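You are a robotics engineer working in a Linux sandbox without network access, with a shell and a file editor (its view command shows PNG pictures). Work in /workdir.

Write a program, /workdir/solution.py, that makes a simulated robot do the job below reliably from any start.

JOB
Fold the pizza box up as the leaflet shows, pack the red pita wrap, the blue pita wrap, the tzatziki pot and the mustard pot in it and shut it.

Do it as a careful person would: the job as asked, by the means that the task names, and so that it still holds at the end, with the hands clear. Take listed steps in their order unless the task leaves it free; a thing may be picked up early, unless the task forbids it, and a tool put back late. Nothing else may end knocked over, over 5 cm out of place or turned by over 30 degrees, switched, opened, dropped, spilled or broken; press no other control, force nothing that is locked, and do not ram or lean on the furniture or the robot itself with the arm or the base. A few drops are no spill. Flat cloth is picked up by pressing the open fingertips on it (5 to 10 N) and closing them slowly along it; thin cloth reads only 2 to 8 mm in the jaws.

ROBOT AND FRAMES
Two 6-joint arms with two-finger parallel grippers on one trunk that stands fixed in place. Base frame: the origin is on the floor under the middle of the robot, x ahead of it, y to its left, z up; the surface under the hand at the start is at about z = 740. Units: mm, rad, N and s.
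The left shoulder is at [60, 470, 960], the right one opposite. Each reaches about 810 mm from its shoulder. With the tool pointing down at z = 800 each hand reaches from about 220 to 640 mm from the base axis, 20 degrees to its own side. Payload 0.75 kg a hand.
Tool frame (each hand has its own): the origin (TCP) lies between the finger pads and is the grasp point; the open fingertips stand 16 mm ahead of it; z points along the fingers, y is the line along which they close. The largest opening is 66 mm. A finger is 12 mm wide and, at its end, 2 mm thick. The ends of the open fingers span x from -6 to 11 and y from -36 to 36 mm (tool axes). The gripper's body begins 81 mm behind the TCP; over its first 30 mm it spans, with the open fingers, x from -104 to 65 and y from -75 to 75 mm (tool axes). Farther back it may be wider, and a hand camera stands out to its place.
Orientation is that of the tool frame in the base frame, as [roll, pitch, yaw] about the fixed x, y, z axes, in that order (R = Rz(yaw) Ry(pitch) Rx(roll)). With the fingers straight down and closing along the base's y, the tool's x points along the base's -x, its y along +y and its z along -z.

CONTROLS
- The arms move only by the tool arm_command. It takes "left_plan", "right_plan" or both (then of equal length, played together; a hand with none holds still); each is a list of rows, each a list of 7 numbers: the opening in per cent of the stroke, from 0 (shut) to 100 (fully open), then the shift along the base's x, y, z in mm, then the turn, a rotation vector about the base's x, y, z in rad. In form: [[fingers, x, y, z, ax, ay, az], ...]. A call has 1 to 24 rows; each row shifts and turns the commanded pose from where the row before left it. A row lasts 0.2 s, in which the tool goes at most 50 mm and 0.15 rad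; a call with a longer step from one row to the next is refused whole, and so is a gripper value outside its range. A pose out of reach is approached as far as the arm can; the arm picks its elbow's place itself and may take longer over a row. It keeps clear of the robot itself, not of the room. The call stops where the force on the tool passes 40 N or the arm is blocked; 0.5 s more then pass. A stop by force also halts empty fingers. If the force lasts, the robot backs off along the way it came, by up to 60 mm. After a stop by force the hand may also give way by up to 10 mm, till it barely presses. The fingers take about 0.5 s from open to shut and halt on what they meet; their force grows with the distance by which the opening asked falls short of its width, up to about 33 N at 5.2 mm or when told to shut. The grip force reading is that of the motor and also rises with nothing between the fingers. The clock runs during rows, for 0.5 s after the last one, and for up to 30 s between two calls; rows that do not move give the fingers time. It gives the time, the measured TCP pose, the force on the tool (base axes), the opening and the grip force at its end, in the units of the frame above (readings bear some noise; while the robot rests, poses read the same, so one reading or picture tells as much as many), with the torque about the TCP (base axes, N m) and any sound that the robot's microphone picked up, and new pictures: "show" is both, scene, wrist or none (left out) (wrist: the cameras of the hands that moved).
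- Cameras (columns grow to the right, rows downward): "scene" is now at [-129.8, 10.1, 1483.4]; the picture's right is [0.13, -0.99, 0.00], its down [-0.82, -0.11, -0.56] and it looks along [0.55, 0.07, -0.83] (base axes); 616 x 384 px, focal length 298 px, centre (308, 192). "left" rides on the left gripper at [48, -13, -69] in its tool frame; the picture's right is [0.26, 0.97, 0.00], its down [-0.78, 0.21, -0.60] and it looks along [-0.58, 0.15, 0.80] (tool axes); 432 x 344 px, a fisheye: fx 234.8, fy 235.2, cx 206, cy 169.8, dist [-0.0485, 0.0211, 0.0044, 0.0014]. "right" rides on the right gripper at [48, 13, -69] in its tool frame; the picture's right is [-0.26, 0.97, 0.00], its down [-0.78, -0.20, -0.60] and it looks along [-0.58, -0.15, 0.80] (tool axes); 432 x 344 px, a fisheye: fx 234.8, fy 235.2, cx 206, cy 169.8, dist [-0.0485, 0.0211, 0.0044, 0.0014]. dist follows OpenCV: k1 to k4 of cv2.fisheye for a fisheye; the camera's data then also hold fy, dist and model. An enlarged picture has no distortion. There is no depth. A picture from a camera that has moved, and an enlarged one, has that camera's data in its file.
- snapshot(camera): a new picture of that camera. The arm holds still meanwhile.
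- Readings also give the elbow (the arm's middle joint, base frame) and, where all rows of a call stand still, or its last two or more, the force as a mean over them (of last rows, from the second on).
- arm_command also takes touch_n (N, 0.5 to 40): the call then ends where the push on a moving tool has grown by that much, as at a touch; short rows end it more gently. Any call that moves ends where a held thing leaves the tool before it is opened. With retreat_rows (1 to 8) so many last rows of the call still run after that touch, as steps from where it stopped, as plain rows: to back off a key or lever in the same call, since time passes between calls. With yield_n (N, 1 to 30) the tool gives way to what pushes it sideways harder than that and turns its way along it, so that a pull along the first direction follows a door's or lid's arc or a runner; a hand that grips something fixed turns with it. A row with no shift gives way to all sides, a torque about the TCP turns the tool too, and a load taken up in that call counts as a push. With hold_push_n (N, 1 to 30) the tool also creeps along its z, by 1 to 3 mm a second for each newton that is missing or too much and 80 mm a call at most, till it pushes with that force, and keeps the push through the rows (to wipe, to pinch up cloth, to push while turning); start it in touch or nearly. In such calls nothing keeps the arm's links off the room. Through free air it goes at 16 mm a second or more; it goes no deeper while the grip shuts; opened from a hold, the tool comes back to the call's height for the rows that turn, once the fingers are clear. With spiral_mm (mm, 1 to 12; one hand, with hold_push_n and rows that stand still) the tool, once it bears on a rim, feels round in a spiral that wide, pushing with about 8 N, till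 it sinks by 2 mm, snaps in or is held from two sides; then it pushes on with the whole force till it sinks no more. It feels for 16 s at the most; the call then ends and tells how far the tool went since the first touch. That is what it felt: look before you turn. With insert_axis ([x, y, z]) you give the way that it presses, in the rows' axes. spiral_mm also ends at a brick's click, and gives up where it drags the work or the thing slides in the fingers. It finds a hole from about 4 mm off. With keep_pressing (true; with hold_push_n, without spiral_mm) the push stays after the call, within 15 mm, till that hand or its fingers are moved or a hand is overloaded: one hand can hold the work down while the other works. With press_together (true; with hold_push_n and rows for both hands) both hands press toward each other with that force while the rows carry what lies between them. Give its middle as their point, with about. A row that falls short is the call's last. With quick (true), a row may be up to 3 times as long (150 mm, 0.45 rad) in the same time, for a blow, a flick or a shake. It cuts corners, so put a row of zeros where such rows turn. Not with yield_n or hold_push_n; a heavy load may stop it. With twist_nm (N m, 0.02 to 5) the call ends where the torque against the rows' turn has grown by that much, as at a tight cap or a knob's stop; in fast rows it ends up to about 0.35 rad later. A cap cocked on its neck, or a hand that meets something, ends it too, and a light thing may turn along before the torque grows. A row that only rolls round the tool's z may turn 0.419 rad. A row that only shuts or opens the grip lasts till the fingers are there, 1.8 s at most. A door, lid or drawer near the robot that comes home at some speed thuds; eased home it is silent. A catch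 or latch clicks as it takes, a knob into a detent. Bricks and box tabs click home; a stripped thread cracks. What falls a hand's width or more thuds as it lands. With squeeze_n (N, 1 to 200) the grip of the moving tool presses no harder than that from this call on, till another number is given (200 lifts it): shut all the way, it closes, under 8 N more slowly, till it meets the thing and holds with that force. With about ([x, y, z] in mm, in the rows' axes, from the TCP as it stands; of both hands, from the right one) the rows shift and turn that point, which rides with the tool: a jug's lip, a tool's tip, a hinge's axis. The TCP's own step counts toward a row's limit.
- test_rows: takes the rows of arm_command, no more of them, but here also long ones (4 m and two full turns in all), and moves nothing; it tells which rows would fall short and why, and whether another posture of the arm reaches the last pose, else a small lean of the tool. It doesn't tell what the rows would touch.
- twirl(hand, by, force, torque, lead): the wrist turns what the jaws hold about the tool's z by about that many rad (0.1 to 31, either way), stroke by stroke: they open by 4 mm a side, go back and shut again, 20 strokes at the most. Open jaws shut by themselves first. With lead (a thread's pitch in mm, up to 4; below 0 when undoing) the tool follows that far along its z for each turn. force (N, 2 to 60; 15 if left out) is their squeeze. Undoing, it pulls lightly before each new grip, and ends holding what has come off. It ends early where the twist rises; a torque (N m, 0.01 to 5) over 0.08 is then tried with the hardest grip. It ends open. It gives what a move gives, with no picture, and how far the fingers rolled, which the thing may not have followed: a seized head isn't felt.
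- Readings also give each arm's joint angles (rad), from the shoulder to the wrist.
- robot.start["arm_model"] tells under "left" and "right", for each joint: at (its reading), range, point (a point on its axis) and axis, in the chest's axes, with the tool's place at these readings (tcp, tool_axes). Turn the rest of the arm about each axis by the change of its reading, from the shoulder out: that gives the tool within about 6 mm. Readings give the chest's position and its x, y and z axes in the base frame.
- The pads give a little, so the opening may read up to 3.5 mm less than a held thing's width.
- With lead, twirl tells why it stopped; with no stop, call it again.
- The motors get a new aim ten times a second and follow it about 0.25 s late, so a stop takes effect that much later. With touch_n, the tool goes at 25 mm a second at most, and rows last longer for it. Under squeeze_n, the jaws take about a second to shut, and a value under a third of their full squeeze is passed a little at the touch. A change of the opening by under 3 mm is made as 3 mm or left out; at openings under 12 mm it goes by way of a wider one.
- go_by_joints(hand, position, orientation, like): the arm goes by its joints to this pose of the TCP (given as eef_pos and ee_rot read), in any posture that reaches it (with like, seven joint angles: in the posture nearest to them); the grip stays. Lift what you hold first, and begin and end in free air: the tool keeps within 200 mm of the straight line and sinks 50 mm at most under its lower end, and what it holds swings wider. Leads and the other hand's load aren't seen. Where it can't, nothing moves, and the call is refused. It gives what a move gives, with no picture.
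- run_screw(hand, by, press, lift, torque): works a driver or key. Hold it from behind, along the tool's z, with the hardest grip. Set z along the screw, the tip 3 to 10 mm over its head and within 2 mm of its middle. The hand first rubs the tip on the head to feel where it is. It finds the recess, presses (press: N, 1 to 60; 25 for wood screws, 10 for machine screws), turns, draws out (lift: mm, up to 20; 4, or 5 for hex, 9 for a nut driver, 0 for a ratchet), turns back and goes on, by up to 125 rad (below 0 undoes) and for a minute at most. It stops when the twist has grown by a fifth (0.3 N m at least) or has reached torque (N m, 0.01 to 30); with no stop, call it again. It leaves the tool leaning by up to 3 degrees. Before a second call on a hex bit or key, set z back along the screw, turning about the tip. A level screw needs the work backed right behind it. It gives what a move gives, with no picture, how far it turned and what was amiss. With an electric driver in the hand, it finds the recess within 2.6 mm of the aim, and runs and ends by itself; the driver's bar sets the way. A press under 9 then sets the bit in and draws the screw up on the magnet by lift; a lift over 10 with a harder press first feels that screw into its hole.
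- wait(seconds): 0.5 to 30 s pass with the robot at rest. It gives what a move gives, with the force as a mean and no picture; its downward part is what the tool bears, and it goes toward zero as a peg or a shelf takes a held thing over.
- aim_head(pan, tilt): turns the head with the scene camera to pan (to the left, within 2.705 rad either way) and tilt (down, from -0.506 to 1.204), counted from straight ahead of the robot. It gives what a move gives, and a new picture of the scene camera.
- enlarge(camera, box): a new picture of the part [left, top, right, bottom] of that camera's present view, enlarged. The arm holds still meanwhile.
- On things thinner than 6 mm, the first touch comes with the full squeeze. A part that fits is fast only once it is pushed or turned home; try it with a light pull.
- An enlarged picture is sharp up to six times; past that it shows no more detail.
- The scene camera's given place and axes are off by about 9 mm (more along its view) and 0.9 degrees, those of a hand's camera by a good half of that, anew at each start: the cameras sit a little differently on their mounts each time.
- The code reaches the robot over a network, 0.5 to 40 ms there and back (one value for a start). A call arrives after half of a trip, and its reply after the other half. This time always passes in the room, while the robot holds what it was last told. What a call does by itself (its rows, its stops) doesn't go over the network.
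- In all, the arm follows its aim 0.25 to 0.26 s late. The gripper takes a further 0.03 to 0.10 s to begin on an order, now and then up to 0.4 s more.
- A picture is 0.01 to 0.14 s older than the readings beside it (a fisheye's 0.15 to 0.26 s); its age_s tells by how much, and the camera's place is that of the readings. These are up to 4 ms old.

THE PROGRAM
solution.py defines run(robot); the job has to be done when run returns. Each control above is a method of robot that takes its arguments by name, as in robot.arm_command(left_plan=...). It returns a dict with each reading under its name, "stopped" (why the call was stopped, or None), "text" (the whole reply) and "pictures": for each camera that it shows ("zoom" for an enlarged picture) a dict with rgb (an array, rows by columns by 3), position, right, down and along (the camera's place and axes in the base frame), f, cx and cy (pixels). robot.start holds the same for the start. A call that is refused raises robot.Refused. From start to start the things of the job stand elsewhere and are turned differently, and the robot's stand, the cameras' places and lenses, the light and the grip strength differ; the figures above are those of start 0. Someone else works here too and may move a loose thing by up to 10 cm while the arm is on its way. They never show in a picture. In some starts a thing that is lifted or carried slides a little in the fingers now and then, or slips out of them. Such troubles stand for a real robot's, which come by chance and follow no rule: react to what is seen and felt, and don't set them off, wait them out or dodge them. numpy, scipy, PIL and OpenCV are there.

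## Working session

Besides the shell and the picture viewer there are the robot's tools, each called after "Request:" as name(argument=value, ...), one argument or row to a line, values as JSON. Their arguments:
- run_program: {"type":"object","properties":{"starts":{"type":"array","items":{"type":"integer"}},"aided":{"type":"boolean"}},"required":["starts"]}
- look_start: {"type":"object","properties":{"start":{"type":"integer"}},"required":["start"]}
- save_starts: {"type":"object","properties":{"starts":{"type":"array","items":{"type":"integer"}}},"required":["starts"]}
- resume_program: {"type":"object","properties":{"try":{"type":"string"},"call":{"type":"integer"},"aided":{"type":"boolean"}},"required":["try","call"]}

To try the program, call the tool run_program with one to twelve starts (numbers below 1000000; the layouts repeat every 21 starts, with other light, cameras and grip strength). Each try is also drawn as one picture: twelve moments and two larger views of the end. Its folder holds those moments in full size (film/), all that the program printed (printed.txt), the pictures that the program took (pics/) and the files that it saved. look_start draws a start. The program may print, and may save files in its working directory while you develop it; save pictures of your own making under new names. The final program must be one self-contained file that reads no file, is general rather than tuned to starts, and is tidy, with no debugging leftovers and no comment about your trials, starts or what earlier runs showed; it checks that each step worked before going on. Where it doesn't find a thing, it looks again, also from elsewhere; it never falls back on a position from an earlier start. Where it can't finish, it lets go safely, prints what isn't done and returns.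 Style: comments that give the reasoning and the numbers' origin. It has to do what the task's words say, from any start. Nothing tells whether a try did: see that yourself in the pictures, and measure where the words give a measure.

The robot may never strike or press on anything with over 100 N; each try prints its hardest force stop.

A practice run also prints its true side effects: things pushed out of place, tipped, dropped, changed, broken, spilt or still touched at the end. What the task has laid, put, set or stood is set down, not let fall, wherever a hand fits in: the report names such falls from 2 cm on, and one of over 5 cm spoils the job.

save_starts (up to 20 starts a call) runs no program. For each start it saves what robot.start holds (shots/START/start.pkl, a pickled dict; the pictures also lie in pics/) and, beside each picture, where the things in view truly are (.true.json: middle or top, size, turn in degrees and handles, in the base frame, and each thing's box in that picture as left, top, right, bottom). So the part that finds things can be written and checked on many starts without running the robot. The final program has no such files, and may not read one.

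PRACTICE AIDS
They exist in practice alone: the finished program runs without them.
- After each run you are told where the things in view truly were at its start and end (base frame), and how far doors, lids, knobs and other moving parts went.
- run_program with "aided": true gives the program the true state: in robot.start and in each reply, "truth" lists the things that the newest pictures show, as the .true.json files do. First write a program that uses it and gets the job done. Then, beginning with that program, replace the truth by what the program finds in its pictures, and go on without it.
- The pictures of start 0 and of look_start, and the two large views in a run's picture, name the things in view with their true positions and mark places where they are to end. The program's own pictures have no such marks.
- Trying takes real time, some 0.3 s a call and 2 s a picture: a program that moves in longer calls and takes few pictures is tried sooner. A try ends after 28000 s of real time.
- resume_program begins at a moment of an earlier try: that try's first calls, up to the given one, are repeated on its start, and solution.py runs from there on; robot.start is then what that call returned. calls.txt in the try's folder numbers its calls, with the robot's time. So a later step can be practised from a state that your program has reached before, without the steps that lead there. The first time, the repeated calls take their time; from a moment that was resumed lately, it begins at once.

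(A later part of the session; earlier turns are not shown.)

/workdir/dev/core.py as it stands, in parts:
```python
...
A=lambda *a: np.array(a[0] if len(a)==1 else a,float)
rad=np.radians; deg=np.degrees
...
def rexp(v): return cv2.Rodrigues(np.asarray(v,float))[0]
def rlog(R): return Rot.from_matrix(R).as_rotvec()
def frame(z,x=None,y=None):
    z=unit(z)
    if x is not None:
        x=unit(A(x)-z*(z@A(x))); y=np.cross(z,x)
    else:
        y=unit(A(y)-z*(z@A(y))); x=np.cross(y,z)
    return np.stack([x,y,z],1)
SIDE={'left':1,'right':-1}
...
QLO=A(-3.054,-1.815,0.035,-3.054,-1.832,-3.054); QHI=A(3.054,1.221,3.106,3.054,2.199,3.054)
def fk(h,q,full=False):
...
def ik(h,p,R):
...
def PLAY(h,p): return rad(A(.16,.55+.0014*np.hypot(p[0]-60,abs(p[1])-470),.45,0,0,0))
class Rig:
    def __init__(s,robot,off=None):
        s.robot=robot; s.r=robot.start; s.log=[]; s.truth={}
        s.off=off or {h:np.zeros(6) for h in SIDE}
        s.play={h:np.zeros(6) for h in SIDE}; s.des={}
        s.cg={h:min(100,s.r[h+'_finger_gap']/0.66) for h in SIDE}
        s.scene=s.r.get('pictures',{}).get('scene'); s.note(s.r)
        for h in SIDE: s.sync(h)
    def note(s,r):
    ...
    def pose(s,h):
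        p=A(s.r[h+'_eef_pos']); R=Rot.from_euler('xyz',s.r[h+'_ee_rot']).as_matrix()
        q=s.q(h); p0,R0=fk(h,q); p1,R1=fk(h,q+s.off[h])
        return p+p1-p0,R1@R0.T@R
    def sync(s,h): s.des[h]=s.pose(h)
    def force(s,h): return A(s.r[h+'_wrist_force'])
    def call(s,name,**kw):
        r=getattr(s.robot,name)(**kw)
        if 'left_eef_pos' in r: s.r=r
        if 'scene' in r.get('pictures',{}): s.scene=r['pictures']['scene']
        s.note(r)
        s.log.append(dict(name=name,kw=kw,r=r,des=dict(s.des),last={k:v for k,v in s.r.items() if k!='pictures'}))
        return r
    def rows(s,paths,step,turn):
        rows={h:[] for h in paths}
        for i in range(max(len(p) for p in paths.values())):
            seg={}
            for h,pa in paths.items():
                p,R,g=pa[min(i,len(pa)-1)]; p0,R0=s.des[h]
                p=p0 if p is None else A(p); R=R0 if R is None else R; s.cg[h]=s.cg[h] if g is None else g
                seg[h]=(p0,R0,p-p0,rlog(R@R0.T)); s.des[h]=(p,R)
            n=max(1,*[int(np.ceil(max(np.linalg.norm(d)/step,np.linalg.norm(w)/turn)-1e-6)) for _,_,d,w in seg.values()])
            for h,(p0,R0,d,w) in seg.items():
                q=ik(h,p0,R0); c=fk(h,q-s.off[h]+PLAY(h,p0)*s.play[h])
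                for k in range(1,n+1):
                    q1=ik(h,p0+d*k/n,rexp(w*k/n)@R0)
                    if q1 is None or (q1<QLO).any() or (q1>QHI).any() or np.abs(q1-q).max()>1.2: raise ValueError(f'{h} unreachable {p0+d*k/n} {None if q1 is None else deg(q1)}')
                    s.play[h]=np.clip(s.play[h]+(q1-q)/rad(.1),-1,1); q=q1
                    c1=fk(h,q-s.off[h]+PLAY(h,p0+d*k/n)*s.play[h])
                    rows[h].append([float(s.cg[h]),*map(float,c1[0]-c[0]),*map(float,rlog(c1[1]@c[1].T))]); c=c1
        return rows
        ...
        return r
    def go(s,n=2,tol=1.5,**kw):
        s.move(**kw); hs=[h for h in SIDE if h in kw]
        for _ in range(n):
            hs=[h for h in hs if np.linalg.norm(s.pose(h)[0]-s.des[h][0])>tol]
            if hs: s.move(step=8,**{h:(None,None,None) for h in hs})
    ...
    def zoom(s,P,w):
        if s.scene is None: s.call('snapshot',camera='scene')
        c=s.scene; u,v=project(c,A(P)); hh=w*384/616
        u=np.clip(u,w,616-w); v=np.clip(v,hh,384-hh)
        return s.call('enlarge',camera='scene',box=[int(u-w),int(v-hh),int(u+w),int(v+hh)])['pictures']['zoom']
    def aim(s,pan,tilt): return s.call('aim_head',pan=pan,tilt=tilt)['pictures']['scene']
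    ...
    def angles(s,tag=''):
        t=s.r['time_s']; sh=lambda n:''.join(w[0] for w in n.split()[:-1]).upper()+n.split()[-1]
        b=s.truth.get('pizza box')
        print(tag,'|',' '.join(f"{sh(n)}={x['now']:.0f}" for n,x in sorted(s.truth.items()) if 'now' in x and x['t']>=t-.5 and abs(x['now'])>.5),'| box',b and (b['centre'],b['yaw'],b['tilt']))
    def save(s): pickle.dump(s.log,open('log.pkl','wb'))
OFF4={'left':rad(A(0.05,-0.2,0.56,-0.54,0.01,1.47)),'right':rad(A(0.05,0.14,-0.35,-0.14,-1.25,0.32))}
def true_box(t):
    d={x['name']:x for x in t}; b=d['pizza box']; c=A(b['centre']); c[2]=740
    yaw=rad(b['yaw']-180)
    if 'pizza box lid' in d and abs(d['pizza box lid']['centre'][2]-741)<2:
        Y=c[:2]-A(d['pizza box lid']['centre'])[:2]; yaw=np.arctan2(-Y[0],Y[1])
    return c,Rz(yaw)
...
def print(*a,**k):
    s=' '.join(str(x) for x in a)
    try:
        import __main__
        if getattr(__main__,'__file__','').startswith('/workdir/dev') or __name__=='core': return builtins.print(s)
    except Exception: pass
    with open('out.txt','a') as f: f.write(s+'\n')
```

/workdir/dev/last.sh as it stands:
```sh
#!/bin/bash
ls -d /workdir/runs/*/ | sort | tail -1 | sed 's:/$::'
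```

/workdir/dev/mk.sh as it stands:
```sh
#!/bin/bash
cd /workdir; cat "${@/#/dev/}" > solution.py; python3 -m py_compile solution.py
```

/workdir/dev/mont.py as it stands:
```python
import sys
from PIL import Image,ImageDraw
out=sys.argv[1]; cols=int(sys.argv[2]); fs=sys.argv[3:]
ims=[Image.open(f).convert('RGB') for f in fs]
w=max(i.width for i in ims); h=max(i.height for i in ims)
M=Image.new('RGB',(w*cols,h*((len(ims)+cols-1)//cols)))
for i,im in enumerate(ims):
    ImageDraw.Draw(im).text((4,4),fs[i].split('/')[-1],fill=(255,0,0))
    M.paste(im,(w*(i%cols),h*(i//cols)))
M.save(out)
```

```bash
cd /workdir/dev; python3 - <<'EOF'
s=open('core.py').read()
a=s.index("    def rows(s,paths,step,turn):"); b=s.index("    def go(s,")
new='''    def cmd(s,h,q,p,F):
        tau=fk(h,q,True)[2][:3].T@F/1000
        s.play[h]=np.clip(s.play[h]+np.sign(tau)*np.maximum(0,np.abs(tau)-.5),-1,1)
        return fk(h,q-s.off[h]+PLAY(h,p)*s.play[h]+tau/KJ)
    def rows(s,paths,step,turn):
        rows={h:[] for h in paths}
        for i in range(max(len(p) for p in paths.values())):
            seg={}
            for h,pa in paths.items():
                p,R,g,F=(*pa[min(i,len(pa)-1)],None)[:4]; p0,R0=s.des[h]; F0=s.ff[h]
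                p=p0 if p is None else A(p); R=R0 if R is None else R; s.cg[h]=s.cg[h] if g is None else g
                F=F0 if F is None else A(0,0,-F) if np.isscalar(F) else A(F)
                seg[h]=(p0,R0,p-p0,rlog(R@R0.T),F0,F-F0); s.des[h]=(p,R); s.ff[h]=F
            n=max(1,*[int(np.ceil(max(np.linalg.norm(d)/step,np.linalg.norm(w)/turn,np.linalg.norm(f)/6)-1e-6)) for _,_,d,w,_,f in seg.values()])
            for h,(p0,R0,d,w,F0,f) in seg.items():
                q=ik(h,p0,R0); c=s.cmd(h,q,p0,F0)
                for k in range(1,n+1):
                    q1=ik(h,p0+d*k/n,rexp(w*k/n)@R0)
                    if q1 is None or (q1<QLO).any() or (q1>QHI).any() or np.abs(q1-q).max()>1.2: raise ValueError(f'{h} unreachable {p0+d*k/n} {None if q1 is None else deg(q1)}')
                    s.play[h]=np.clip(s.play[h]+(q1-q)/rad(.1),-1,1); q=q1
                    c1=s.cmd(h,q,p0+d*k/n,F0+f*k/n)
                    rows[h].append([float(s.cg[h]),*map(float,c1[0]-c[0]),*map(float,rlog(c1[1]@c[1].T))]); c=c1
        return rows
    def move(s,step=25,turn=0.1,free=True,**kw):
        paths={h:kw.pop(h) for h in SIDE if h in kw}
        paths={h:(list(p) if isinstance(p,list) else [p]) for h,p in paths.items()}
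        for h in paths:
            if (free is True or free==h) and not s.ff[h].any(): 
                d=s.des[h]; s.sync(h)
                p,R,*g=paths[h][0]; paths[h][0]=(d[0] if p is None else p,d[1] if R is None else R,*g)
        rows=s.rows(paths,step,turn)
        N=len(next(iter(rows.values()))); show=kw.pop('show',None)
        for a in range(0,N,24):
            k={h+'_plan':rows[h][a:a+24] for h in rows}
            if show and a+24>=N: k['show']=show
            r=s.call('arm_command',**k,**kw)
            if r['stopped']:
                print('STOP',r['stopped'][:90])
                for h in paths: s.sync(h); s.play[h]*=0; s.ff[h]=np.zeros(3)
                break
        return r
'''
s=s[:a]+new+s[b:]
s=s.replace("s.play={h:np.zeros(6) for h in SIDE}; s.des={}","s.play={h:np.zeros(6) for h in SIDE}; s.des={}; s.ff={h:np.zeros(3) for h in SIDE}")
s=s.replace("class Rig:","KJ=A(190,230,200,75,200,20)\nclass Rig:")
open('core.py','w').write(s)
EOF
cat > e7.py <<'EOF'
UPV=A(0,0,1)
def run(robot):
    g=Rig(robot,OFF4)
    try: job(g)
    finally: g.save()
def box(g):
    g.zoom(A(420,80,740),125); return true_box(g.log[-1]['r']['truth'])
def job(g):
    g.aim(0.2,0.95)
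    g.move(left=(A(300,300,950),frame([0,0,-1],x=[-1,-.3,0]),100),right=(A(330,-380,1000),frame([0,0,-1],x=[-1,0,0]),100))
    h='left'
    for sg,name in ((-1,'right side'),(1,'left side')):
        def setup(Y):
            B=box(g); c,Rb=B; o=Rb@A(sg,0,0); H=c+Rb@A(sg*101.5,Y,3.2)
            def P(phi,gap,d,z=0,F=0,grip=None):
                phi=rad(phi); zt=o*np.sin(phi)-UPV*np.cos(phi); e=o*np.cos(phi)+UPV*np.sin(phi)
                R=frame(zt,y=-sg*e)
                return (H-o*d+UPV*z+e*gap/2-R@A(2.5,0,16),R,gap/.66 if grip is None else grip,F)
            def rep(tag):
                gap=g.r[h+'_finger_gap']; p,R=g.pose(h); t=p+R@A(2.5,sg*gap/2,16)-H
                g.angles(f"{tag} #{len(g.log)} d={-t@o:.1f} z={t[2]:.1f} gap={gap} gf={g.r[h+'_grip_force']} F={g.force(h)} roll={deg(np.arcsin(R[:,2]@o)):.1f}")
            return P,rep
        Y=0 if sg<0 else 50
        P,rep=setup(Y); d=11
        g.move(left=P(-2.5,66,d,100),squeeze_n=200)
        g.go(left=P(-2.5,66,d,7))
        g.move(left=P(-2.5,66,d,0,12),step=3); rep('press')
        g.move(left=[P(-2.5,63,d,0,12,60),P(-2.5,61,d,0,18,60),P(-2.5,61,d,0,23,60)],squeeze_n=11,step=3); rep('pinch')
        chord=lambda phi,d: d*np.cos(rad(phi))+np.sqrt(50**2-(d*np.sin(rad(phi)))**2)
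        for a,b in ((0,12),(12,30),(30,46)):
            g.move(left=[P(f,chord(f,d),d,0,23,60) for f in np.arange(a,b,3.)+1],turn=.07,show='wrist'); rep(f'roll {b}')
        g.move(left=[P(46,66,d,0,12)]*2,show='wrist'); rep('open')
        d=7
        g.move(left=[P(46,66,d,5,0),P(0,66,d,5,0),P(0,66,d,0,15)],show='wrist'); rep('again')
        g.move(left=[P(0,gp,d,0,15) for gp in (62,58,54)],squeeze_n=8,show='wrist'); rep('close')
        g.move(left=[P(f,54-f*.3,d,0,15,0) for f in range(5,31,5)],show='wrist'); rep('roll 30')
        g.move(left=[P(30,gp,d,0,15,0) for gp in (42,39,36,33,30)],show='wrist'); rep('close')
        g.zoom(g.pose(h)[0],75)
        g.move(left=[P(30,66,d,0,12)]*2,show='wrist'); rep('open')
        for phi in (10,20,28) if sg<0 else (25,):
            g.move(left=[P(0,66,d,0,15)],show='wrist'); rep('again')
            g.move(left=[P(phi*min(1,(66-gp)/40),gp,d,0,15) for gp in range(62,1,-4)]+[P(phi,d+3,d,0,15,0)]*3,squeeze_n=8,show='wrist'); rep(f'close {phi}')
            g.zoom(g.pose(h)[0],75)
            g.move(left=[P(phi,gp,d,0,15) for gp in (20,35,50,66)],show='wrist'); rep('open')
        g.move(left=[P(0,66,d,3,0),P(0,66,d,100)],show='wrist'); rep('away')
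    g.move(left=(A(300,400,950),frame([0,0,-1],x=[-1,-.3,0]),100))
    box(g); g.angles()
EOF
./mk.sh core.py e7.py
```

```text
(no output)
```

Request:
run_program(
  starts=[4],
  aided=true,
)

```text
start 4: the program crashed; ended at 62 s after 40 calls; force stops 3, the hardest at 50 N; side effects: pita box is still touched; pita box left side is still touched; picture: runs/018_start4/film.png
truly, at the start (base frame, mm): pizza box middle [421.0, 130.0, 741.0], turned 180.0 degrees; red pita wrap middle [511.0, 491.0, 757.0], turned 43.0 degrees; pizza box inside top [421.0, 128.0, 743.0], turned 180.0 degrees; blue pita wrap middle [507.0, -371.0, 757.0], turned -161.0 degrees; tzatziki pot middle [343.0, 400.0, 756.0], turned -138.0 degrees; mustard pot middle [379.0, -352.0, 756.0], turned -132.0 degrees; pizza box right back ear middle [294.0, 0.0, 741.0], turned to 0.0 degrees (shut 90.0, open 0.0); pizza box back wall middle [420.0, -2.0, 741.0], turned to -0.0 degrees (shut 90.0, open 0.0); pizza box right lid wing middle [303.0, -130.0, 741.0], turned to 0.0 degrees (shut 90.0, open 0.0); pizza box lid middle [419.0, -128.0, 741.0], turned to 0.0 degrees (shut 90.0, open 0.0); pizza box right side middle [295.0, 130.0, 741.0], turned to 0.0 degrees (shut 90.0, open 0.0); pizza box left back ear middle [546.0, -2.0, 741.0], turned to 0.0 degrees (shut 90.0, open 0.0); pizza box left lid wing middle [536.0, -132.0, 741.0], turned to 0.0 degrees (shut 90.0, open 0.0); pizza box right front ear middle [296.0, 263.0, 741.0], turned to -0.0 degrees (shut 90.0, open 0.0); pizza box lid flap middle [418.0, -249.0, 741.0], turned to 0.0 degrees (shut 90.0, open 0.0); pizza box front wall middle [422.0, 261.0, 741.0], turned to -0.0 degrees (shut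 90.0, open 0.0)
truly, at the end (base frame, mm): pizza box middle [421.0, 119.0, 741.0], turned 175.0 degrees; red pita wrap middle [511.0, 491.0, 757.0], turned 43.0 degrees; pizza box inside top [421.0, 118.0, 743.0], turned 175.0 degrees; blue pita wrap middle [507.0, -371.0, 757.0], turned -161.0 degrees; tzatziki pot middle [343.0, 400.0, 756.0], turned -138.0 degrees; mustard pot middle [379.0, -352.0, 756.0], turned -132.0 degrees; pizza box left side middle [542.0, 108.0, 756.0], turned to 36.6 degrees (shut 90.0, open 0.0); pizza box left front ear middle [553.0, 240.0, 756.0], turned to 0.2 degrees (shut 90.0, open 0.0); pizza box front wall middle [433.0, 250.0, 742.0], turned to 0.3 degrees (shut 90.0, open 0.0); pizza box wall top middle [435.0, 278.0, 742.0], turned to -0.0 degrees (shut 90.0, open 0.0); pizza box inner wall middle [438.0, 305.0, 742.0], turned to -0.0 degrees (shut 90.0, open 0.0); pizza box left back ear middle [529.0, -22.0, 756.0], turned to 0.3 degrees (shut 90.0, open 0.0); pizza box back wall middle [409.0, -11.0, 741.0], turned to 0.1 degrees (shut 90.0, open 0.0); pizza box right side middle [296.0, 131.0, 746.0], turned to 9.8 degrees (shut 90.0, open 0.0); pizza box right front ear middle [308.0, 263.0, 746.0], turned to 0.0 degrees (shut 90.0, open 0.0); pizza box lid flap middle [386.0, -258.0, 742.0], turned to 0.0 degrees (shut 90.0, open 0.0)
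truly, parts that move: pizza box right back ear turns from 90 (shut) to 0 (open) degrees: 0 at the start, 0 to 0.6 on the way, 0.6 at the end; pizza box back wall turns from 90 (shut) to 0 (open) degrees: -0 at the start, -0 to 0.4 on the way, 0.1 at the end; pizza box right lid wing turns from 90 (shut) to 0 (open) degrees: 0 at the start, 0 to 0.1 on the way, 0.1 at the end; pizza box lid turns from 90 (shut) to 0 (open) degrees: 0 at the start, 0 to 0 on the way, 0 at the end; pizza box right side turns from 90 (shut) to 0 (open) degrees: 0 at the start, 0 to 29.5 on the way, 9.8 at the end; pizza box left back ear turns from 90 (shut) to 0 (open) degrees: 0 at the start, 0 to 0.3 on the way, 0.3 at the end; pizza box left lid wing turns from 90 (shut) to 0 (open) degrees: 0 at the start, 0 to 0 on the way, 0 at the end; pizza box right front ear turns from 90 (shut) to 0 (open) degrees: -0 at the start, -0 to 0.1 on the way, 0 at the end
Traceback (most recent call last):
  File "solution.py", line 173, in run
    try: job(g)
         ~~~^^^
  File "solution.py", line 200, in job
    g.move(left=[P(f,chord(f,d),d,0,23,60) for f in np.arange(a,b,3.)+1],turn=.07,show='wrist'); rep(f'roll {b}')
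    ~~~~~~^^^^^^^^^^^^^^^^^^^^^^^^^^^^^^^^^^^^^^^^^^^^^^^^^^^^^^^^^^^^^^^^^^^^^^^^^^^^^^^^^^^^^
  File "solution.py", line 116, in move
    rows=s.rows(paths,step,turn)
  File "solution.py", line 104, in rows
    if q1 is None or (q1<QLO).any() or (q1>QHI).any() or np.abs(q1-q).max()>1.2: raise ValueError(f'{h} unreachable {p0+d*k/n} {None if q1 is None else deg(q1)}')
                                                                                 ^^^^^^^^^^^^^^^^^^^^^^^^^^^^^^^^^^^^^^^^^^^^^^^^^^^^^^^^^^^^^^^^^^^^^^^^^^^^^^^^^
ValueError: left unreachable [528.6 162.4 774.1] [  41.    41.8   94.5  -67.9   24.1 -174.8]
```

```bash
cd /workdir; d=$(dev/last.sh); cat $d/out.txt; python3 dev/mont.py v/a.png 3 $(ls $d/pics/*zoom.png | head -12)
```

```text
press #7 d=10.4 z=-0.8 gap=65.9 gf=0.1 F=[ 3.6 -2.7 19.7] roll=-2.5 |  | box ([421.0, 130.0, 741.0], 180.0, 0)
pinch #8 d=7.0 z=-1.1 gap=61.1 gf=9.2 F=[-0.4 -3.3 28.2] roll=-2.5 |  | box ([418.0, 130.0, 741.0], 180.0, 0)
roll 12 #9 d=5.1 z=-0.8 gap=52.5 gf=1.0 F=[ 3.2 -1.9 20.4] roll=9.8 |  | box ([416.0, 130.0, 741.0], 179.0, 0)
roll 30 #10 d=0.1 z=-0.4 gap=40.3 gf=0.0 F=[ 1.9  0.4 20.6] roll=27.9 |  | box ([411.0, 132.0, 741.0], 180.0, 0)
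roll 46 #11 d=0.5 z=-0.5 gap=39.4 gf=0.0 F=[-0.8  2.3 21.1] roll=46.5 |  | box ([411.0, 132.0, 741.0], 180.0, 0)
STOP stopped in row 2 (left hand): the force on the tool passed its limit at 46 N (the readings
open #12 d=1.6 z=1.1 gap=59.8 gf=0.0 F=[-2.5  1.6  1.1] roll=48.2 |  | box ([412.0, 130.0, 743.0], 179.0, 1)
again #13 d=6.0 z=-0.9 gap=65.6 gf=0.0 F=[ 0.  -0.7 27.2] roll=-0.5 | RBear=1 | box ([418.0, 126.0, 741.0], 178.0, 0)
close #14 d=5.7 z=-0.9 gap=60.0 gf=8.7 F=[-5.1  1.7 21.8] roll=-0.5 | RBear=1 | box ([417.0, 126.0, 741.0], 178.0, 0)
roll 30 #15 d=5.7 z=-0.1 gap=43.7 gf=0.1 F=[ 1.6  1.2 20.1] roll=29.4 | RBear=1 Rside=5 | box ([417.0, 126.0, 741.0], 178.0, 0)
close #16 d=-3.5 z=-0.2 gap=10.1 gf=0.1 F=[-0.8  3.5 19.3] roll=30.2 | RBear=1 Rside=5 | box ([408.0, 127.0, 741.0], 178.0, 0)
open #18 d=4.6 z=-0.3 gap=63.8 gf=0.1 F=[ 2.5 -0.7 23.6] roll=30.3 | RBear=1 Rside=5 | box ([416.0, 120.0, 741.0], 177.0, 0)
again #19 d=4.4 z=-0.9 gap=65.3 gf=0.1 F=[-1.9 -3.7 26.7] roll=-0.1 | RBear=1 Rside=5 | box ([416.0, 120.0, 741.0], 177.0, 0)
close 10 #20 d=24.1 z=-1.0 gap=58.7 gf=5.6 F=[-7.   3.9 33.1] roll=10.2 | RBear=1 Rside=18 | box ([436.0, 119.0, 741.0], 177.0, 0)
open #22 d=17.4 z=-0.6 gap=65.9 gf=0.4 F=[11.4 -6.6 21.4] roll=8.7 | RBear=1 Rside=7 | box ([430.0, 122.0, 741.0], 177.0, 0)
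again #23 d=16.2 z=-1.1 gap=65.9 gf=0.8 F=[ 9.9 -5.6 21. ] roll=-0.8 | RBear=1 Rside=7 | box ([429.0, 122.0, 741.0], 177.0, 0)
STOP stopped in row 16 (left hand): the force on the tool passed its limit at 40 N (the reading
close 20 #24 d=19.0 z=0.2 gap=56.3 gf=4.1 F=[-0.6 -0.5  3.1] roll=20.4 | RBear=1 Rside=30 | box ([432.0, 119.0, 741.0], 177.0, 0)
open #26 d=12.3 z=-0.6 gap=65.8 gf=0.6 F=[12.1 -8.  20.3] roll=19.4 | RBear=1 Rside=10 | box ([429.0, 121.0, 741.0], 177.0, 0)
again #27 d=11.2 z=-0.8 gap=65.9 gf=1.2 F=[ 9.2 -8.1 17.9] roll=-0.4 | RBear=1 Rside=10 | box ([428.0, 122.0, 741.0], 177.0, 0)
close 28 #28 d=-2.6 z=-0.3 gap=0.0 gf=0.1 F=[ 1.3  2.3 24.8] roll=29.3 | RBear=1 Rside=10 | box ([414.0, 124.0, 741.0], 175.0, 0)
STOP stopped in row 3 (left hand): the force on the tool passed its limit at 50 N (the readings
open #30 d=8.2 z=2.0 gap=49.9 gf=0.0 F=[-4.7  3.   1.5] roll=29.4 | RBear=1 Rside=10 | box ([422.0, 117.0, 741.0], 175.0, 0)
away #31 d=8.1 z=94.9 gap=65.6 gf=0.0 F=[-0.6  1.4 -2.9] roll=0.2 | RBear=1 Rside=10 | box ([422.0, 119.0, 741.0], 175.0, 0)
press #37 d=13.7 z=-0.9 gap=65.1 gf=0.0 F=[ 3.8 -2.6 18. ] roll=-3.0 | Rside=10 | box ([422.0, 119.0, 741.0], 175.0, 0)
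pinch #38 d=11.5 z=-1.7 gap=57.4 gf=8.8 F=[ 17.2 -10.9  27.7] roll=-2.4 | Lside=1 Rside=10 | box ([421.0, 119.0, 741.0], 175.0, 0)
roll 12 #39 d=12.0 z=-1.4 gap=57.0 gf=8.7 F=[14.5 -9.2 28.6] roll=9.7 | Lside=15 Rside=10 | box ([421.0, 119.0, 741.0], 175.0, 0)
roll 30 #40 d=12.3 z=-0.9 gap=55.0 gf=8.9 F=[12.6 -9.7 24.8] roll=27.9 | Lside=37 Rside=10 | box ([421.0, 119.0, 741.0], 175.0, 0)
```

```bash
cd /workdir/dev; cat > e7.py <<'EOF'
UPV=A(0,0,1)
def run(robot):
    g=Rig(robot,OFF4)
    try: job(g)
    finally: g.save()
def box(g):
    g.zoom(A(420,80,740),125); return true_box(g.log[-1]['r']['truth'])
def job(g):
    g.aim(0.2,0.95)
    g.move(left=(A(300,300,950),frame([0,0,-1],x=[-1,-.3,0]),100),right=(A(330,-380,1000),frame([0,0,-1],x=[-1,0,0]),100))
    h='left'
    for sg,name in ((-1,'right side'),):
        def setup(Y):
            B=box(g); c,Rb=B; o=Rb@A(sg,0,0); H=c+Rb@A(sg*101.5,Y,3.2)
            def P(phi,gap,d,z=0,F=0,grip=None):
                phi=rad(phi); zt=o*np.sin(phi)-UPV*np.cos(phi); e=o*np.cos(phi)+UPV*np.sin(phi)
                R=frame(zt,y=-sg*e)
                return (H-o*d+UPV*z+e*gap/2-R@A(2.5,0,16),R,gap/.66 if grip is None else grip,F)
            def rep(tag):
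                gap=g.r[h+'_finger_gap']; p,R=g.pose(h); t=p+R@A(2.5,sg*gap/2,16)-H
                g.angles(f"{tag} #{len(g.log)} d={-t@o:.1f} z={t[2]:.1f} gap={gap} gf={g.r[h+'_grip_force']} F={g.force(h)} T={A(g.r[h+'_wrist_torque'])*10} roll={deg(np.arcsin(R[:,2]@o)):.1f}")
            return P,rep
        Y=0 if sg<0 else 50
        P,rep=setup(Y); d=12
        gap=lambda:g.r[h+'_finger_gap']
        def opening(phi,F=8):
            g.move(left=[P(phi,gp,d,0,F) for gp in [*np.arange(gap()+4,64,5),66]],show='wrist'); rep('open')
        g.move(left=P(-2.5,66,d,100),squeeze_n=200)
        g.go(left=P(-2.5,66,d,7))
        g.move(left=P(-2.5,66,d,0,2),step=3); rep('press')
        g.move(left=[P(-2.5,62,d,0,2),P(-2.5,59,d-1,0,2),P(-2.5,59,d-1,0,2)],step=3,show='wrist'); rep('seat')
        d=10
        g.move(left=[P(-2.5,59,d,0,18)],step=3); rep('press')
        g.move(left=[P(f,59,d,0,18,60) for f in (-2.5,-2.5,-2,-1.5,-1,-.5,0,.5,1,2)],squeeze_n=11,step=3,show='wrist'); rep('pinch')
        chord=lambda phi,d: d*np.cos(rad(phi))+np.sqrt(49**2-(d*np.sin(rad(phi)))**2)
        for a,b in ((3,12),(12,30),(30,46)):
            g.move(left=[P(f,chord(f,d),d,0,18,60) for f in np.arange(a,b,3.)+1],turn=.07,show='wrist'); rep(f'roll {b}')
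        opening(46)
        d=7
        g.move(left=[P(46,66,d,5,0),P(0,66,d,5,0),P(0,66,d,0,10)],show='wrist'); rep('again')
        g.move(left=[P(0,gp,d,0,12) for gp in (62,58,54)],squeeze_n=8,show='wrist'); rep('close')
        g.move(left=[P(f,54-f*.3,d,0,12,0) for f in range(5,41,5)],show='wrist'); rep('roll 40')
        g.zoom(g.pose(h)[0],75)
        opening(40)
        for phi in (10,20,30,40,48):
            g.move(left=[P(0,66,d,0,8)],show='wrist'); rep('again')
            g.move(left=[P(phi*min(1,(66-gp)/40),gp,d,0,10) for gp in range(63,d+3,-3)],squeeze_n=10); rep(f'close {phi}')
            for i in range(2): g.move(left=[P(phi,gap(),d,0,10,0)]*4,show='wrist'); rep(f'close {phi}')
            g.zoom(g.pose(h)[0],75)
            opening(phi)
        g.move(left=[P(phi,66,d,3,0),P(20,66,d,10,0),P(20,66,d,100)],show='wrist'); rep('away')
    g.move(left=(A(300,400,950),frame([0,0,-1],x=[-1,-.3,0]),100))
    box(g); g.angles()
    g.call('wait',seconds=30); box(g); g.angles()
EOF
./mk.sh core.py e7.py
```

```text
(no output)
```

Request:
run_program(
  starts=[4],
  aided=true,
)

```text
start 4: the program ran to its end; ended at 133 s after 55 calls; force stops 0; side effects: none; picture: runs/019_start4/film.png
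truly, at the start (base frame, mm): pizza box middle [421.0, 130.0, 741.0], turned 180.0 degrees; red pita wrap middle [511.0, 491.0, 757.0], turned 43.0 degrees; pizza box inside top [421.0, 128.0, 743.0], turned 180.0 degrees; blue pita wrap middle [507.0, -371.0, 757.0], turned -161.0 degrees; tzatziki pot middle [343.0, 400.0, 756.0], turned -138.0 degrees; mustard pot middle [379.0, -352.0, 756.0], turned -132.0 degrees; pizza box right back ear middle [294.0, 0.0, 741.0], turned to 0.0 degrees (shut 90.0, open 0.0); pizza box back wall middle [420.0, -2.0, 741.0], turned to -0.0 degrees (shut 90.0, open 0.0); pizza box right lid wing middle [303.0, -130.0, 741.0], turned to 0.0 degrees (shut 90.0, open 0.0); pizza box lid middle [419.0, -128.0, 741.0], turned to 0.0 degrees (shut 90.0, open 0.0); pizza box right side middle [295.0, 130.0, 741.0], turned to 0.0 degrees (shut 90.0, open 0.0); pizza box left back ear middle [546.0, -2.0, 741.0], turned to 0.0 degrees (shut 90.0, open 0.0); pizza box left lid wing middle [536.0, -132.0, 741.0], turned to 0.0 degrees (shut 90.0, open 0.0); pizza box right front ear middle [296.0, 263.0, 741.0], turned to -0.0 degrees (shut 90.0, open 0.0); pizza box lid flap middle [418.0, -249.0, 741.0], turned to 0.0 degrees (shut 90.0, open 0.0); pizza box front wall middle [422.0, 261.0, 741.0], turned to -0.0 degrees (shut 90.0, open 0.0)
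truly, at the end (base frame, mm): pizza box middle [430.0, 119.0, 742.0], turned -179.0 degrees; red pita wrap middle [511.0, 491.0, 757.0], turned 43.0 degrees; pizza box inside top [430.0, 118.0, 743.0], turned -179.0 degrees; blue pita wrap middle [507.0, -371.0, 757.0], turned -161.0 degrees; tzatziki pot middle [343.0, 400.0, 756.0], turned -138.0 degrees; mustard pot middle [379.0, -352.0, 756.0], turned -132.0 degrees; pizza box right front ear middle [302.0, 250.0, 742.0], turned to 0.3 degrees (shut 90.0, open 0.0); pizza box inner wall middle [427.0, 306.0, 742.0], turned to 0.0 degrees (shut 90.0, open 0.0); pizza box wall top middle [428.0, 278.0, 742.0], turned to 0.0 degrees (shut 90.0, open 0.0); pizza box front wall middle [428.0, 251.0, 742.0], turned to 0.2 degrees (shut 90.0, open 0.0); pizza box lid flap middle [435.0, -259.0, 742.0], turned to 0.0 degrees (shut 90.0, open 0.0); light bulb middle [200.0, 720.0, 1060.0], turned 90.0 degrees; pizza box right lid wing middle [317.0, -143.0, 742.0], turned to 0.1 degrees (shut 90.0, open 0.0); pizza box right side middle [304.0, 118.0, 742.0], turned to -0.0 degrees (shut 90.0, open 0.0); pizza box left front ear middle [554.0, 253.0, 742.0], turned to 0.0 degrees (shut 90.0, open 0.0); pizza box lid middle [433.0, -138.0, 742.0], turned to -0.0 degrees (shut 90.0, open 0.0)
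truly, parts that move: pizza box right back ear turns from 90 (shut) to 0 (open) degrees: 0 at the start, 0 to 0.6 on the way, 0.6 at the end; pizza box back wall turns from 90 (shut) to 0 (open) degrees: -0 at the start, -0 to 0.1 on the way, 0 at the end; pizza box right lid wing turns from 90 (shut) to 0 (open) degrees: 0 at the start, 0 to 0.1 on the way, 0.1 at the end; pizza box lid turns from 90 (shut) to 0 (open) degrees: 0 at the start, 0 to 0 on the way, -0 at the end; pizza box right side turns from 90 (shut) to 0 (open) degrees: 0 at the start, 0 to 5.4 on the way, -0 at the end; pizza box left back ear turns from 90 (shut) to 0 (open) degrees: 0 at the start, 0 to 0.2 on the way, 0.1 at the end; pizza box left lid wing turns from 90 (shut) to 0 (open) degrees: 0 at the start, 0 to 0 on the way, -0 at the end; pizza box right front ear turns from 90 (shut) to 0 (open) degrees: -0 at the start, -0 to 0.3 on the way, 0.3 at the end
```

```bash
cd /workdir; d=$(dev/last.sh); cat $d/out.txt; python3 dev/mont.py v/a.png 3 $(ls $d/pics/*zoom.png | head -12)
```

```text
press #8 d=9.1 z=-0.7 gap=65.9 gf=0.0 F=[0.5 0.  5.9] T=[0.9 0.  0.4] roll=-2.2 |  | box ([421.0, 130.0, 741.0], 180.0, 0)
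seat #9 d=7.9 z=-0.5 gap=58.7 gf=0.7 F=[-3.2  4.9  4. ] T=[ 0.7  0.3 -0.1] roll=-2.5 |  | box ([421.0, 129.0, 741.0], 180.0, 0)
press #10 d=8.1 z=-0.9 gap=58.9 gf=1.4 F=[ 3.1 -5.1 23.9] T=[-1.  -5.1  0.2] roll=-2.5 |  | box ([421.0, 129.0, 741.0], 180.0, 0)
pinch #11 d=6.1 z=-0.8 gap=58.2 gf=8.5 F=[ 0.8 -2.  16.2] T=[-2.2 -8.  -0.7] roll=1.9 | Rside=5 | box ([420.0, 131.0, 741.0], 179.0, 0)
roll 12 #12 d=0.7 z=-0.8 gap=46.2 gf=0.0 F=[ 2.7  0.3 16.8] T=[-0.6 -4.8  0.1] roll=10.0 |  | box ([414.0, 133.0, 741.0], 180.0, 0)
roll 30 #13 d=-1.3 z=-0.2 gap=40.6 gf=0.1 F=[ 0.3 -0.3 16.5] T=[-1.5 -4.2 -0.3] roll=28.0 |  | box ([412.0, 134.0, 741.0], -180.0, 0)
roll 46 #14 d=-1.1 z=0.3 gap=39.7 gf=0.0 F=[-2.4  2.8 17.7] T=[-1.  -2.7  0.5] roll=46.6 |  | box ([412.0, 134.0, 741.0], -180.0, 0)
open #15 d=5.9 z=-0.5 gap=64.2 gf=0.0 F=[ 6.8 -1.9 16. ] T=[-0.7 -0.5 -1.7] roll=47.2 |  | box ([419.0, 128.0, 741.0], 180.0, 0)
again #16 d=2.8 z=-0.9 gap=65.4 gf=0.1 F=[-1.2  2.3 20.2] T=[-1.  -6.8  0.5] roll=-0.1 |  | box ([418.0, 127.0, 741.0], -180.0, 0)
close #17 d=1.1 z=-0.7 gap=55.0 gf=2.0 F=[-4.   3.4 15.7] T=[-2.4 -2.6 -0.4] roll=0.1 | RBear=1 | box ([416.0, 127.0, 741.0], 180.0, 0)
roll 40 #18 d=-1.9 z=0.5 gap=19.8 gf=0.1 F=[-5.8  5.5  6.1] T=[ 0.  -1.   0.6] roll=39.5 | RBear=1 | box ([414.0, 126.0, 741.0], -179.0, 0)
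open #20 d=11.5 z=0.2 gap=64.3 gf=0.1 F=[ 5.9 -3.5 13. ] T=[ 0.5 -2.5 -0.1] roll=39.5 | RBear=1 | box ([429.0, 117.0, 741.0], -180.0, 0)
again #21 d=11.2 z=-0.6 gap=65.8 gf=0.0 F=[ 3.4 -6.5  8. ] T=[ 0.  -2.8 -0.4] roll=-0.8 | RBear=1 | box ([429.0, 117.0, 741.0], -180.0, 0)
close 10 #22 d=25.7 z=5.5 gap=11.5 gf=0.0 F=[-3.1  3.9  0.7] T=[ 0.1 -0.2 -0.6] roll=7.3 | RBear=1 | box ([430.0, 118.0, 741.0], -180.0, 0)
close 10 #23 d=21.2 z=5.7 gap=0.0 gf=2.2 F=[-3.3  3.6  0.9] T=[-1.4 -0.8  0.5] roll=7.2 | RBear=1 | box ([430.0, 118.0, 741.0], -180.0, 0)
close 10 #24 d=25.9 z=5.3 gap=0.0 gf=1.8 F=[-4.1  3.7  1.4] T=[ 0.4  0.1 -0.2] roll=7.1 | RBear=1 | box ([430.0, 118.0, 741.0], -180.0, 0)
open #26 d=31.1 z=-0.2 gap=65.8 gf=0.9 F=[ 4.9 -4.6 -0.3] T=[ 1.1 -0.1 -0.6] roll=7.5 | RBear=1 | box ([431.0, 119.0, 741.0], -179.0, 0)
again #27 d=29.5 z=2.5 gap=65.4 gf=0.1 F=[ 3.6 -2.3  3.2] T=[ 1.3  3.1 -0.5] roll=-2.5 | RBear=1 | box ([430.0, 119.0, 741.0], -179.0, 0)
close 20 #28 d=54.0 z=18.3 gap=14.6 gf=0.0 F=[-4.   4.7  1.6] T=[-0.4 -1.   0.1] roll=13.7 | RBear=1 | box ([430.0, 119.0, 742.0], -179.0, 0)
close 20 #29 d=47.3 z=19.7 gap=0.0 gf=0.1 F=[ 2.4 -2.9  1.2] T=[ 1.1  0.8 -0.7] roll=13.5 | RBear=1 | box ([430.0, 119.0, 742.0], -179.0, 0)
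close 20 #30 d=53.1 z=18.6 gap=0.0 gf=0.2 F=[-4.9  5.   1.1] T=[-0.9 -0.8  0.6] roll=13.5 | RBear=1 | box ([430.0, 119.0, 742.0], -179.0, 0)
open #32 d=54.0 z=8.6 gap=65.9 gf=0.0 F=[ 5.1 -5.1 -2. ] T=[ 0.6 -0.1 -0.1] roll=14.4 | RBear=1 | box ([430.0, 119.0, 742.0], -179.0, 0)
again #33 d=52.0 z=10.3 gap=65.9 gf=0.0 F=[ 3.  -5.2 -3.6] T=[ 1.1  1.  -0.2] roll=-5.1 | RBear=1 | box ([430.0, 119.0, 742.0], -179.0, 0)
close 30 #34 d=83.3 z=34.7 gap=12.0 gf=0.0 F=[-4.7  4.5  1.8] T=[-0.2 -0.7  0.2] roll=19.4 | RBear=1 | box ([430.0, 119.0, 742.0], -179.0, 0)
close 30 #35 d=77.8 z=36.5 gap=0.2 gf=0.2 F=[-2.1  1.8  1.7] T=[ 0.4  0.9 -0.7] roll=19.4 | RBear=1 | box ([430.0, 119.0, 742.0], -179.0, 0)
close 30 #36 d=84.8 z=34.7 gap=0.2 gf=0.0 F=[-6.2  6.2  0.1] T=[-1.  -0.8  0.5] roll=19.3 | RBear=1 | box ([430.0, 119.0, 742.0], -179.0, 0)
open #38 d=86.0 z=21.8 gap=65.9 gf=0.0 F=[ 6.9 -6.2 -2.8] T=[ 0.8  1.1 -0.7] roll=20.3 | RBear=1 | box ([430.0, 119.0, 742.0], -179.0, 0)
again #39 d=81.6 z=27.2 gap=65.9 gf=0.0 F=[ 4.5 -5.6 -2.2] T=[0.9 0.9 0.1] roll=-9.1 | RBear=1 | box ([430.0, 119.0, 742.0], -179.0, 0)
close 40 #40 d=112.7 z=47.9 gap=12.5 gf=0.1 F=[ 1.  -0.6  0.5] T=[ 0.3  1.  -0.2] roll=24.0 | RBear=1 | box ([430.0, 119.0, 742.0], -179.0, 0)
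close 40 #41 d=107.8 z=54.2 gap=0.0 gf=25.4 F=[-4.6  4.7  1.9] T=[-0.5 -0.7  0.1] roll=23.8 | RBear=1 | box ([430.0, 119.0, 742.0], -179.0, 0)
close 40 #42 d=110.2 z=59.2 gap=0.0 gf=26.0 F=[-6.3  6.4  0.9] T=[0.3 0.2 0.2] roll=23.5 | RBear=1 | box ([430.0, 119.0, 742.0], -179.0, 0)
open #44 d=111.7 z=39.5 gap=65.9 gf=0.2 F=[ 8.9 -9.3 -1.4] T=[ 1.   0.3 -0.6] roll=25.3 | RBear=1 | box ([430.0, 119.0, 742.0], -179.0, 0)
again #45 d=103.6 z=48.4 gap=65.9 gf=0.1 F=[ 4.2 -5.5 -2.1] T=[1.  0.8 0.2] roll=-13.0 | RBear=1 | box ([430.0, 119.0, 742.0], -179.0, 0)
close 48 #46 d=129.2 z=71.7 gap=30.1 gf=0.0 F=[-7.7  7.   0.7] T=[-0.6 -1.2  0.7] roll=19.9 | RBear=1 | box ([430.0, 119.0, 742.0], -179.0, 0)
close 48 #47 d=104.2 z=60.9 gap=0.5 gf=0.0 F=[ 0.4 -1.3 -1. ] T=[ 0.  -0.4  0.3] roll=21.9 | RBear=1 | box ([430.0, 119.0, 742.0], -179.0, 0)
close 48 #48 d=117.2 z=68.7 gap=0.5 gf=0.0 F=[ 1.6 -2.2  1. ] T=[ 0.9  1.2 -0.4] roll=20.0 | RBear=1 | box ([430.0, 119.0, 742.0], -179.0, 0)
open #50 d=126.2 z=60.7 gap=65.8 gf=0.0 F=[10.6 -9.3 -1.3] T=[ 0.4  1.1 -0.7] roll=21.6 | RBear=1 | box ([430.0, 119.0, 742.0], -179.0, 0)
away #51 d=132.2 z=191.9 gap=65.8 gf=0.0 F=[ 0.   1.  -2.5] T=[-0.8 -0.4  0.1] roll=-6.7 | RBear=1 | box ([430.0, 119.0, 742.0], -179.0, 0)
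 |  | box ([430.0, 119.0, 742.0], -179.0, 0)
 |  | box ([430.0, 119.0, 742.0], -179.0, 0)
```

```bash
cd /workdir/dev; python3 - <<'EOF'
s=open('core.py').read()
s=s.replace('''    def cmd(s,h,q,p,F):
        tau=fk(h,q,True)[2][:3].T@F/1000
        s.play[h]=np.clip(s.play[h]+np.sign(tau)*np.maximum(0,np.abs(tau)-.5),-1,1)
''','''    def cmd(s,h,q,p,F,dq=None):
        tau=fk(h,q,True)[2][:3].T@F/1000
        if dq is not None:
            load=np.clip((np.abs(tau)-.3)/1.2,0,1)
            s.play[h]=np.clip(s.play[h]+dq/rad(.1),-1,1)*(1-load)+np.sign(tau)*load
''')
s=s.replace('''                    s.play[h]=np.clip(s.play[h]+(q1-q)/rad(.1),-1,1); q=q1
                    c1=s.cmd(h,q,p0+d*k/n,F0+f*k/n)
''','''                    c1=s.cmd(h,q1,p0+d*k/n,F0+f*k/n,q1-q); q=q1
''')
open('core.py','w').write(s)
EOF
cat > e8.py <<'EOF'
UPV=A(0,0,1)
def run(robot):
    g=Rig(robot,OFF4)
    try: job(g)
    finally: g.save()
def box(g):
    g.zoom(A(420,80,740),125); return true_box(g.log[-1]['r']['truth'])
def job(g):
    g.aim(0.2,0.95)
    g.move(left=(A(300,300,950),frame([0,0,-1],x=[-1,-.3,0]),100),right=(A(330,-380,1000),frame([0,0,-1],x=[-1,0,0]),100))
    h='left'; sg=-1
    def setup(Y):
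        B=box(g); c,Rb=B; o=Rb@A(sg,0,0); H=c+Rb@A(sg*101.5,Y,3.2)
        def P(phi,gap,d,z=0,F=0,grip=None,L=0):
            phi=rad(phi); zt=o*np.sin(phi)-UPV*np.cos(phi); e=o*np.cos(phi)+UPV*np.sin(phi)
            R=frame(zt,y=-sg*e)
            return (H-o*d+UPV*z+e*gap/2-R@A(2.5,0,16),R,gap/.66 if grip is None else grip,-UPV*F-o*L)
        def rep(tag):
            gap=g.r[h+'_finger_gap']; p,R=g.pose(h); t=p+R@A(2.5,sg*gap/2,16)-H
            g.angles(f"{tag} #{len(g.log)} d={-t@o:.1f} z={t[2]:.1f} gap={gap} gf={g.r[h+'_grip_force']} F={g.force(h)} T={A(g.r[h+'_wrist_torque'])*10} roll={deg(np.arcsin(R[:,2]@o)):.1f}")
        return P,rep
    gap=lambda:g.r[h+'_finger_gap']
    # drag test
    P,rep=setup(0)
    g.move(left=P(10,40,60,100),squeeze_n=200); g.go(left=P(10,40,60,7))
    g.move(left=P(10,40,60,0,20),step=3,show='wrist'); rep('press')
    for d in (70,80,90,80,70,60,50,40): g.move(left=P(10,40,d,0,20),step=3,show='wrist'); rep(f'drag {d}')
    g.move(left=[P(10,40,40,2,0),P(10,40,40,30,0)],step=8)
    P,rep=setup(0); d=14
    g.move(left=P(-2.5,66,d,30)); g.go(left=P(-2.5,66,d,7))
    g.move(left=P(-2.5,66,d,0,2),step=3); rep('press')
    g.move(left=[P(-2.5,63,d,0,2),P(-2.5,61,d,0,2),P(-2.5,61,d,0,2)],step=3,show='wrist'); rep('seat')
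    g.move(left=[P(-2.5,61,d-1,0,22)],step=3); rep('press')
    g.move(left=[P(f,61,d-1,0,22,60) for f in (-2.5,-2.5,-2,-1.5,-1)],squeeze_n=10,step=3,show='wrist'); rep('pinch')
    for sq in (13,16,19,22,25):
        g.move(left=[P(-1,61,d-1,0,22,60)]*3,squeeze_n=sq,step=3,show='wrist'); rep(f'sq {sq}')
        if gap()<56: break
    chord=lambda phi,d: d*np.cos(rad(phi))+np.sqrt(49**2-(d*np.sin(rad(phi)))**2)
    for a,b in ((0,6),(6,12),(12,30),(30,46)):
        g.move(left=[P(f,chord(f,d-1),d-1,0,22,60) for f in np.arange(a,b,2.)+1],turn=.07,show='wrist'); rep(f'roll {b}')
EOF
./mk.sh core.py e8.py
```

```text
(no output)
```

Request:
run_program(
  starts=[4],
  aided=true,
)

```text
start 4: the program ran to its end; ended at 44 s after 29 calls; force stops 4, the hardest at 44 N; side effects: pita box right side is still touched; picture: runs/020_start4/film.png
truly, at the start (base frame, mm): pizza box middle [421.0, 130.0, 741.0], turned 180.0 degrees; red pita wrap middle [511.0, 491.0, 757.0], turned 43.0 degrees; pizza box inside top [421.0, 128.0, 743.0], turned 180.0 degrees; blue pita wrap middle [507.0, -371.0, 757.0], turned -161.0 degrees; tzatziki pot middle [343.0, 400.0, 756.0], turned -138.0 degrees; mustard pot middle [379.0, -352.0, 756.0], turned -132.0 degrees; pizza box right back ear middle [294.0, 0.0, 741.0], turned to 0.0 degrees (shut 90.0, open 0.0); pizza box back wall middle [420.0, -2.0, 741.0], turned to -0.0 degrees (shut 90.0, open 0.0); pizza box right lid wing middle [303.0, -130.0, 741.0], turned to 0.0 degrees (shut 90.0, open 0.0); pizza box lid middle [419.0, -128.0, 741.0], turned to 0.0 degrees (shut 90.0, open 0.0); pizza box right side middle [295.0, 130.0, 741.0], turned to 0.0 degrees (shut 90.0, open 0.0);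 pizza box left back ear middle [546.0, -2.0, 741.0], turned to 0.0 degrees (shut 90.0, open 0.0); pizza box left lid wing middle [536.0, -132.0, 741.0], turned to 0.0 degrees (shut 90.0, open 0.0); pizza box right front ear middle [296.0, 263.0, 741.0], turned to -0.0 degrees (shut 90.0, open 0.0); pizza box lid flap middle [418.0, -249.0, 741.0], turned to 0.0 degrees (shut 90.0, open 0.0); pizza box front wall middle [422.0, 261.0, 741.0], turned to -0.0 degrees (shut 90.0, open 0.0)
truly, at the end (base frame, mm): pizza box middle [410.0, 132.0, 741.0], turned -179.0 degrees; red pita wrap middle [511.0, 491.0, 757.0], turned 43.0 degrees; pizza box inside top [410.0, 131.0, 743.0], turned -179.0 degrees; blue pita wrap middle [507.0, -371.0, 757.0], turned -161.0 degrees; tzatziki pot middle [343.0, 400.0, 756.0], turned -138.0 degrees; mustard pot middle [379.0, -352.0, 756.0], turned -132.0 degrees; pizza box right side middle [284.0, 131.0, 741.0], turned to 0.0 degrees (shut 90.0, open 0.0); pizza box right front ear middle [282.0, 263.0, 742.0], turned to 1.3 degrees (shut 90.0, open 0.0); pizza box right back ear middle [286.0, 0.0, 742.0], turned to 1.3 degrees (shut 90.0, open 0.0); pizza box front wall middle [408.0, 263.0, 742.0], turned to 0.0 degrees (shut 90.0, open 0.0); pizza box back wall middle [411.0, 1.0, 741.0], turned to 0.1 degrees (shut 90.0, open 0.0); pizza box wall top middle [408.0, 291.0, 742.0], turned to -0.0 degrees (shut 90.0, open 0.0); pizza box inner wall middle [408.0, 319.0, 742.0], turned to -0.0 degrees (shut 90.0, open 0.0); pizza box left side middle [536.0, 134.0, 742.0], turned to 0.1 degrees (shut 90.0, open 0.0); pizza box right lid wing middle [297.0, -130.0, 742.0], turned to 0.0 degrees (shut 90.0, open 0.0); pizza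 box left front ear middle [534.0, 266.0, 742.0], turned to 0.1 degrees (shut 90.0, open 0.0)
truly, parts that move: pizza box right back ear turns from 90 (shut) to 0 (open) degrees: 0 at the start, 0 to 1.8 on the way, 1.3 at the end; pizza box back wall turns from 90 (shut) to 0 (open) degrees: -0 at the start, -0 to 0.1 on the way, 0.1 at the end; pizza box right lid wing turns from 90 (shut) to 0 (open) degrees: 0 at the start, 0 to 0 on the way, 0 at the end; pizza box lid turns from 90 (shut) to 0 (open) degrees: 0 at the start, 0 to 0 on the way, 0 at the end; pizza box right side turns from 90 (shut) to 0 (open) degrees: 0 at the start, -0.3 to 0.3 on the way, 0 at the end; pizza box left back ear turns from 90 (shut) to 0 (open) degrees: 0 at the start, 0 to 0.3 on the way, 0.3 at the end; pizza box left lid wing turns from 90 (shut) to 0 (open) degrees: 0 at the start, 0 to 0 on the way, 0 at the end; pizza box right front ear turns from 90 (shut) to 0 (open) degrees: -0 at the start, -0 to 1.4 on the way, 1.3 at the end
```

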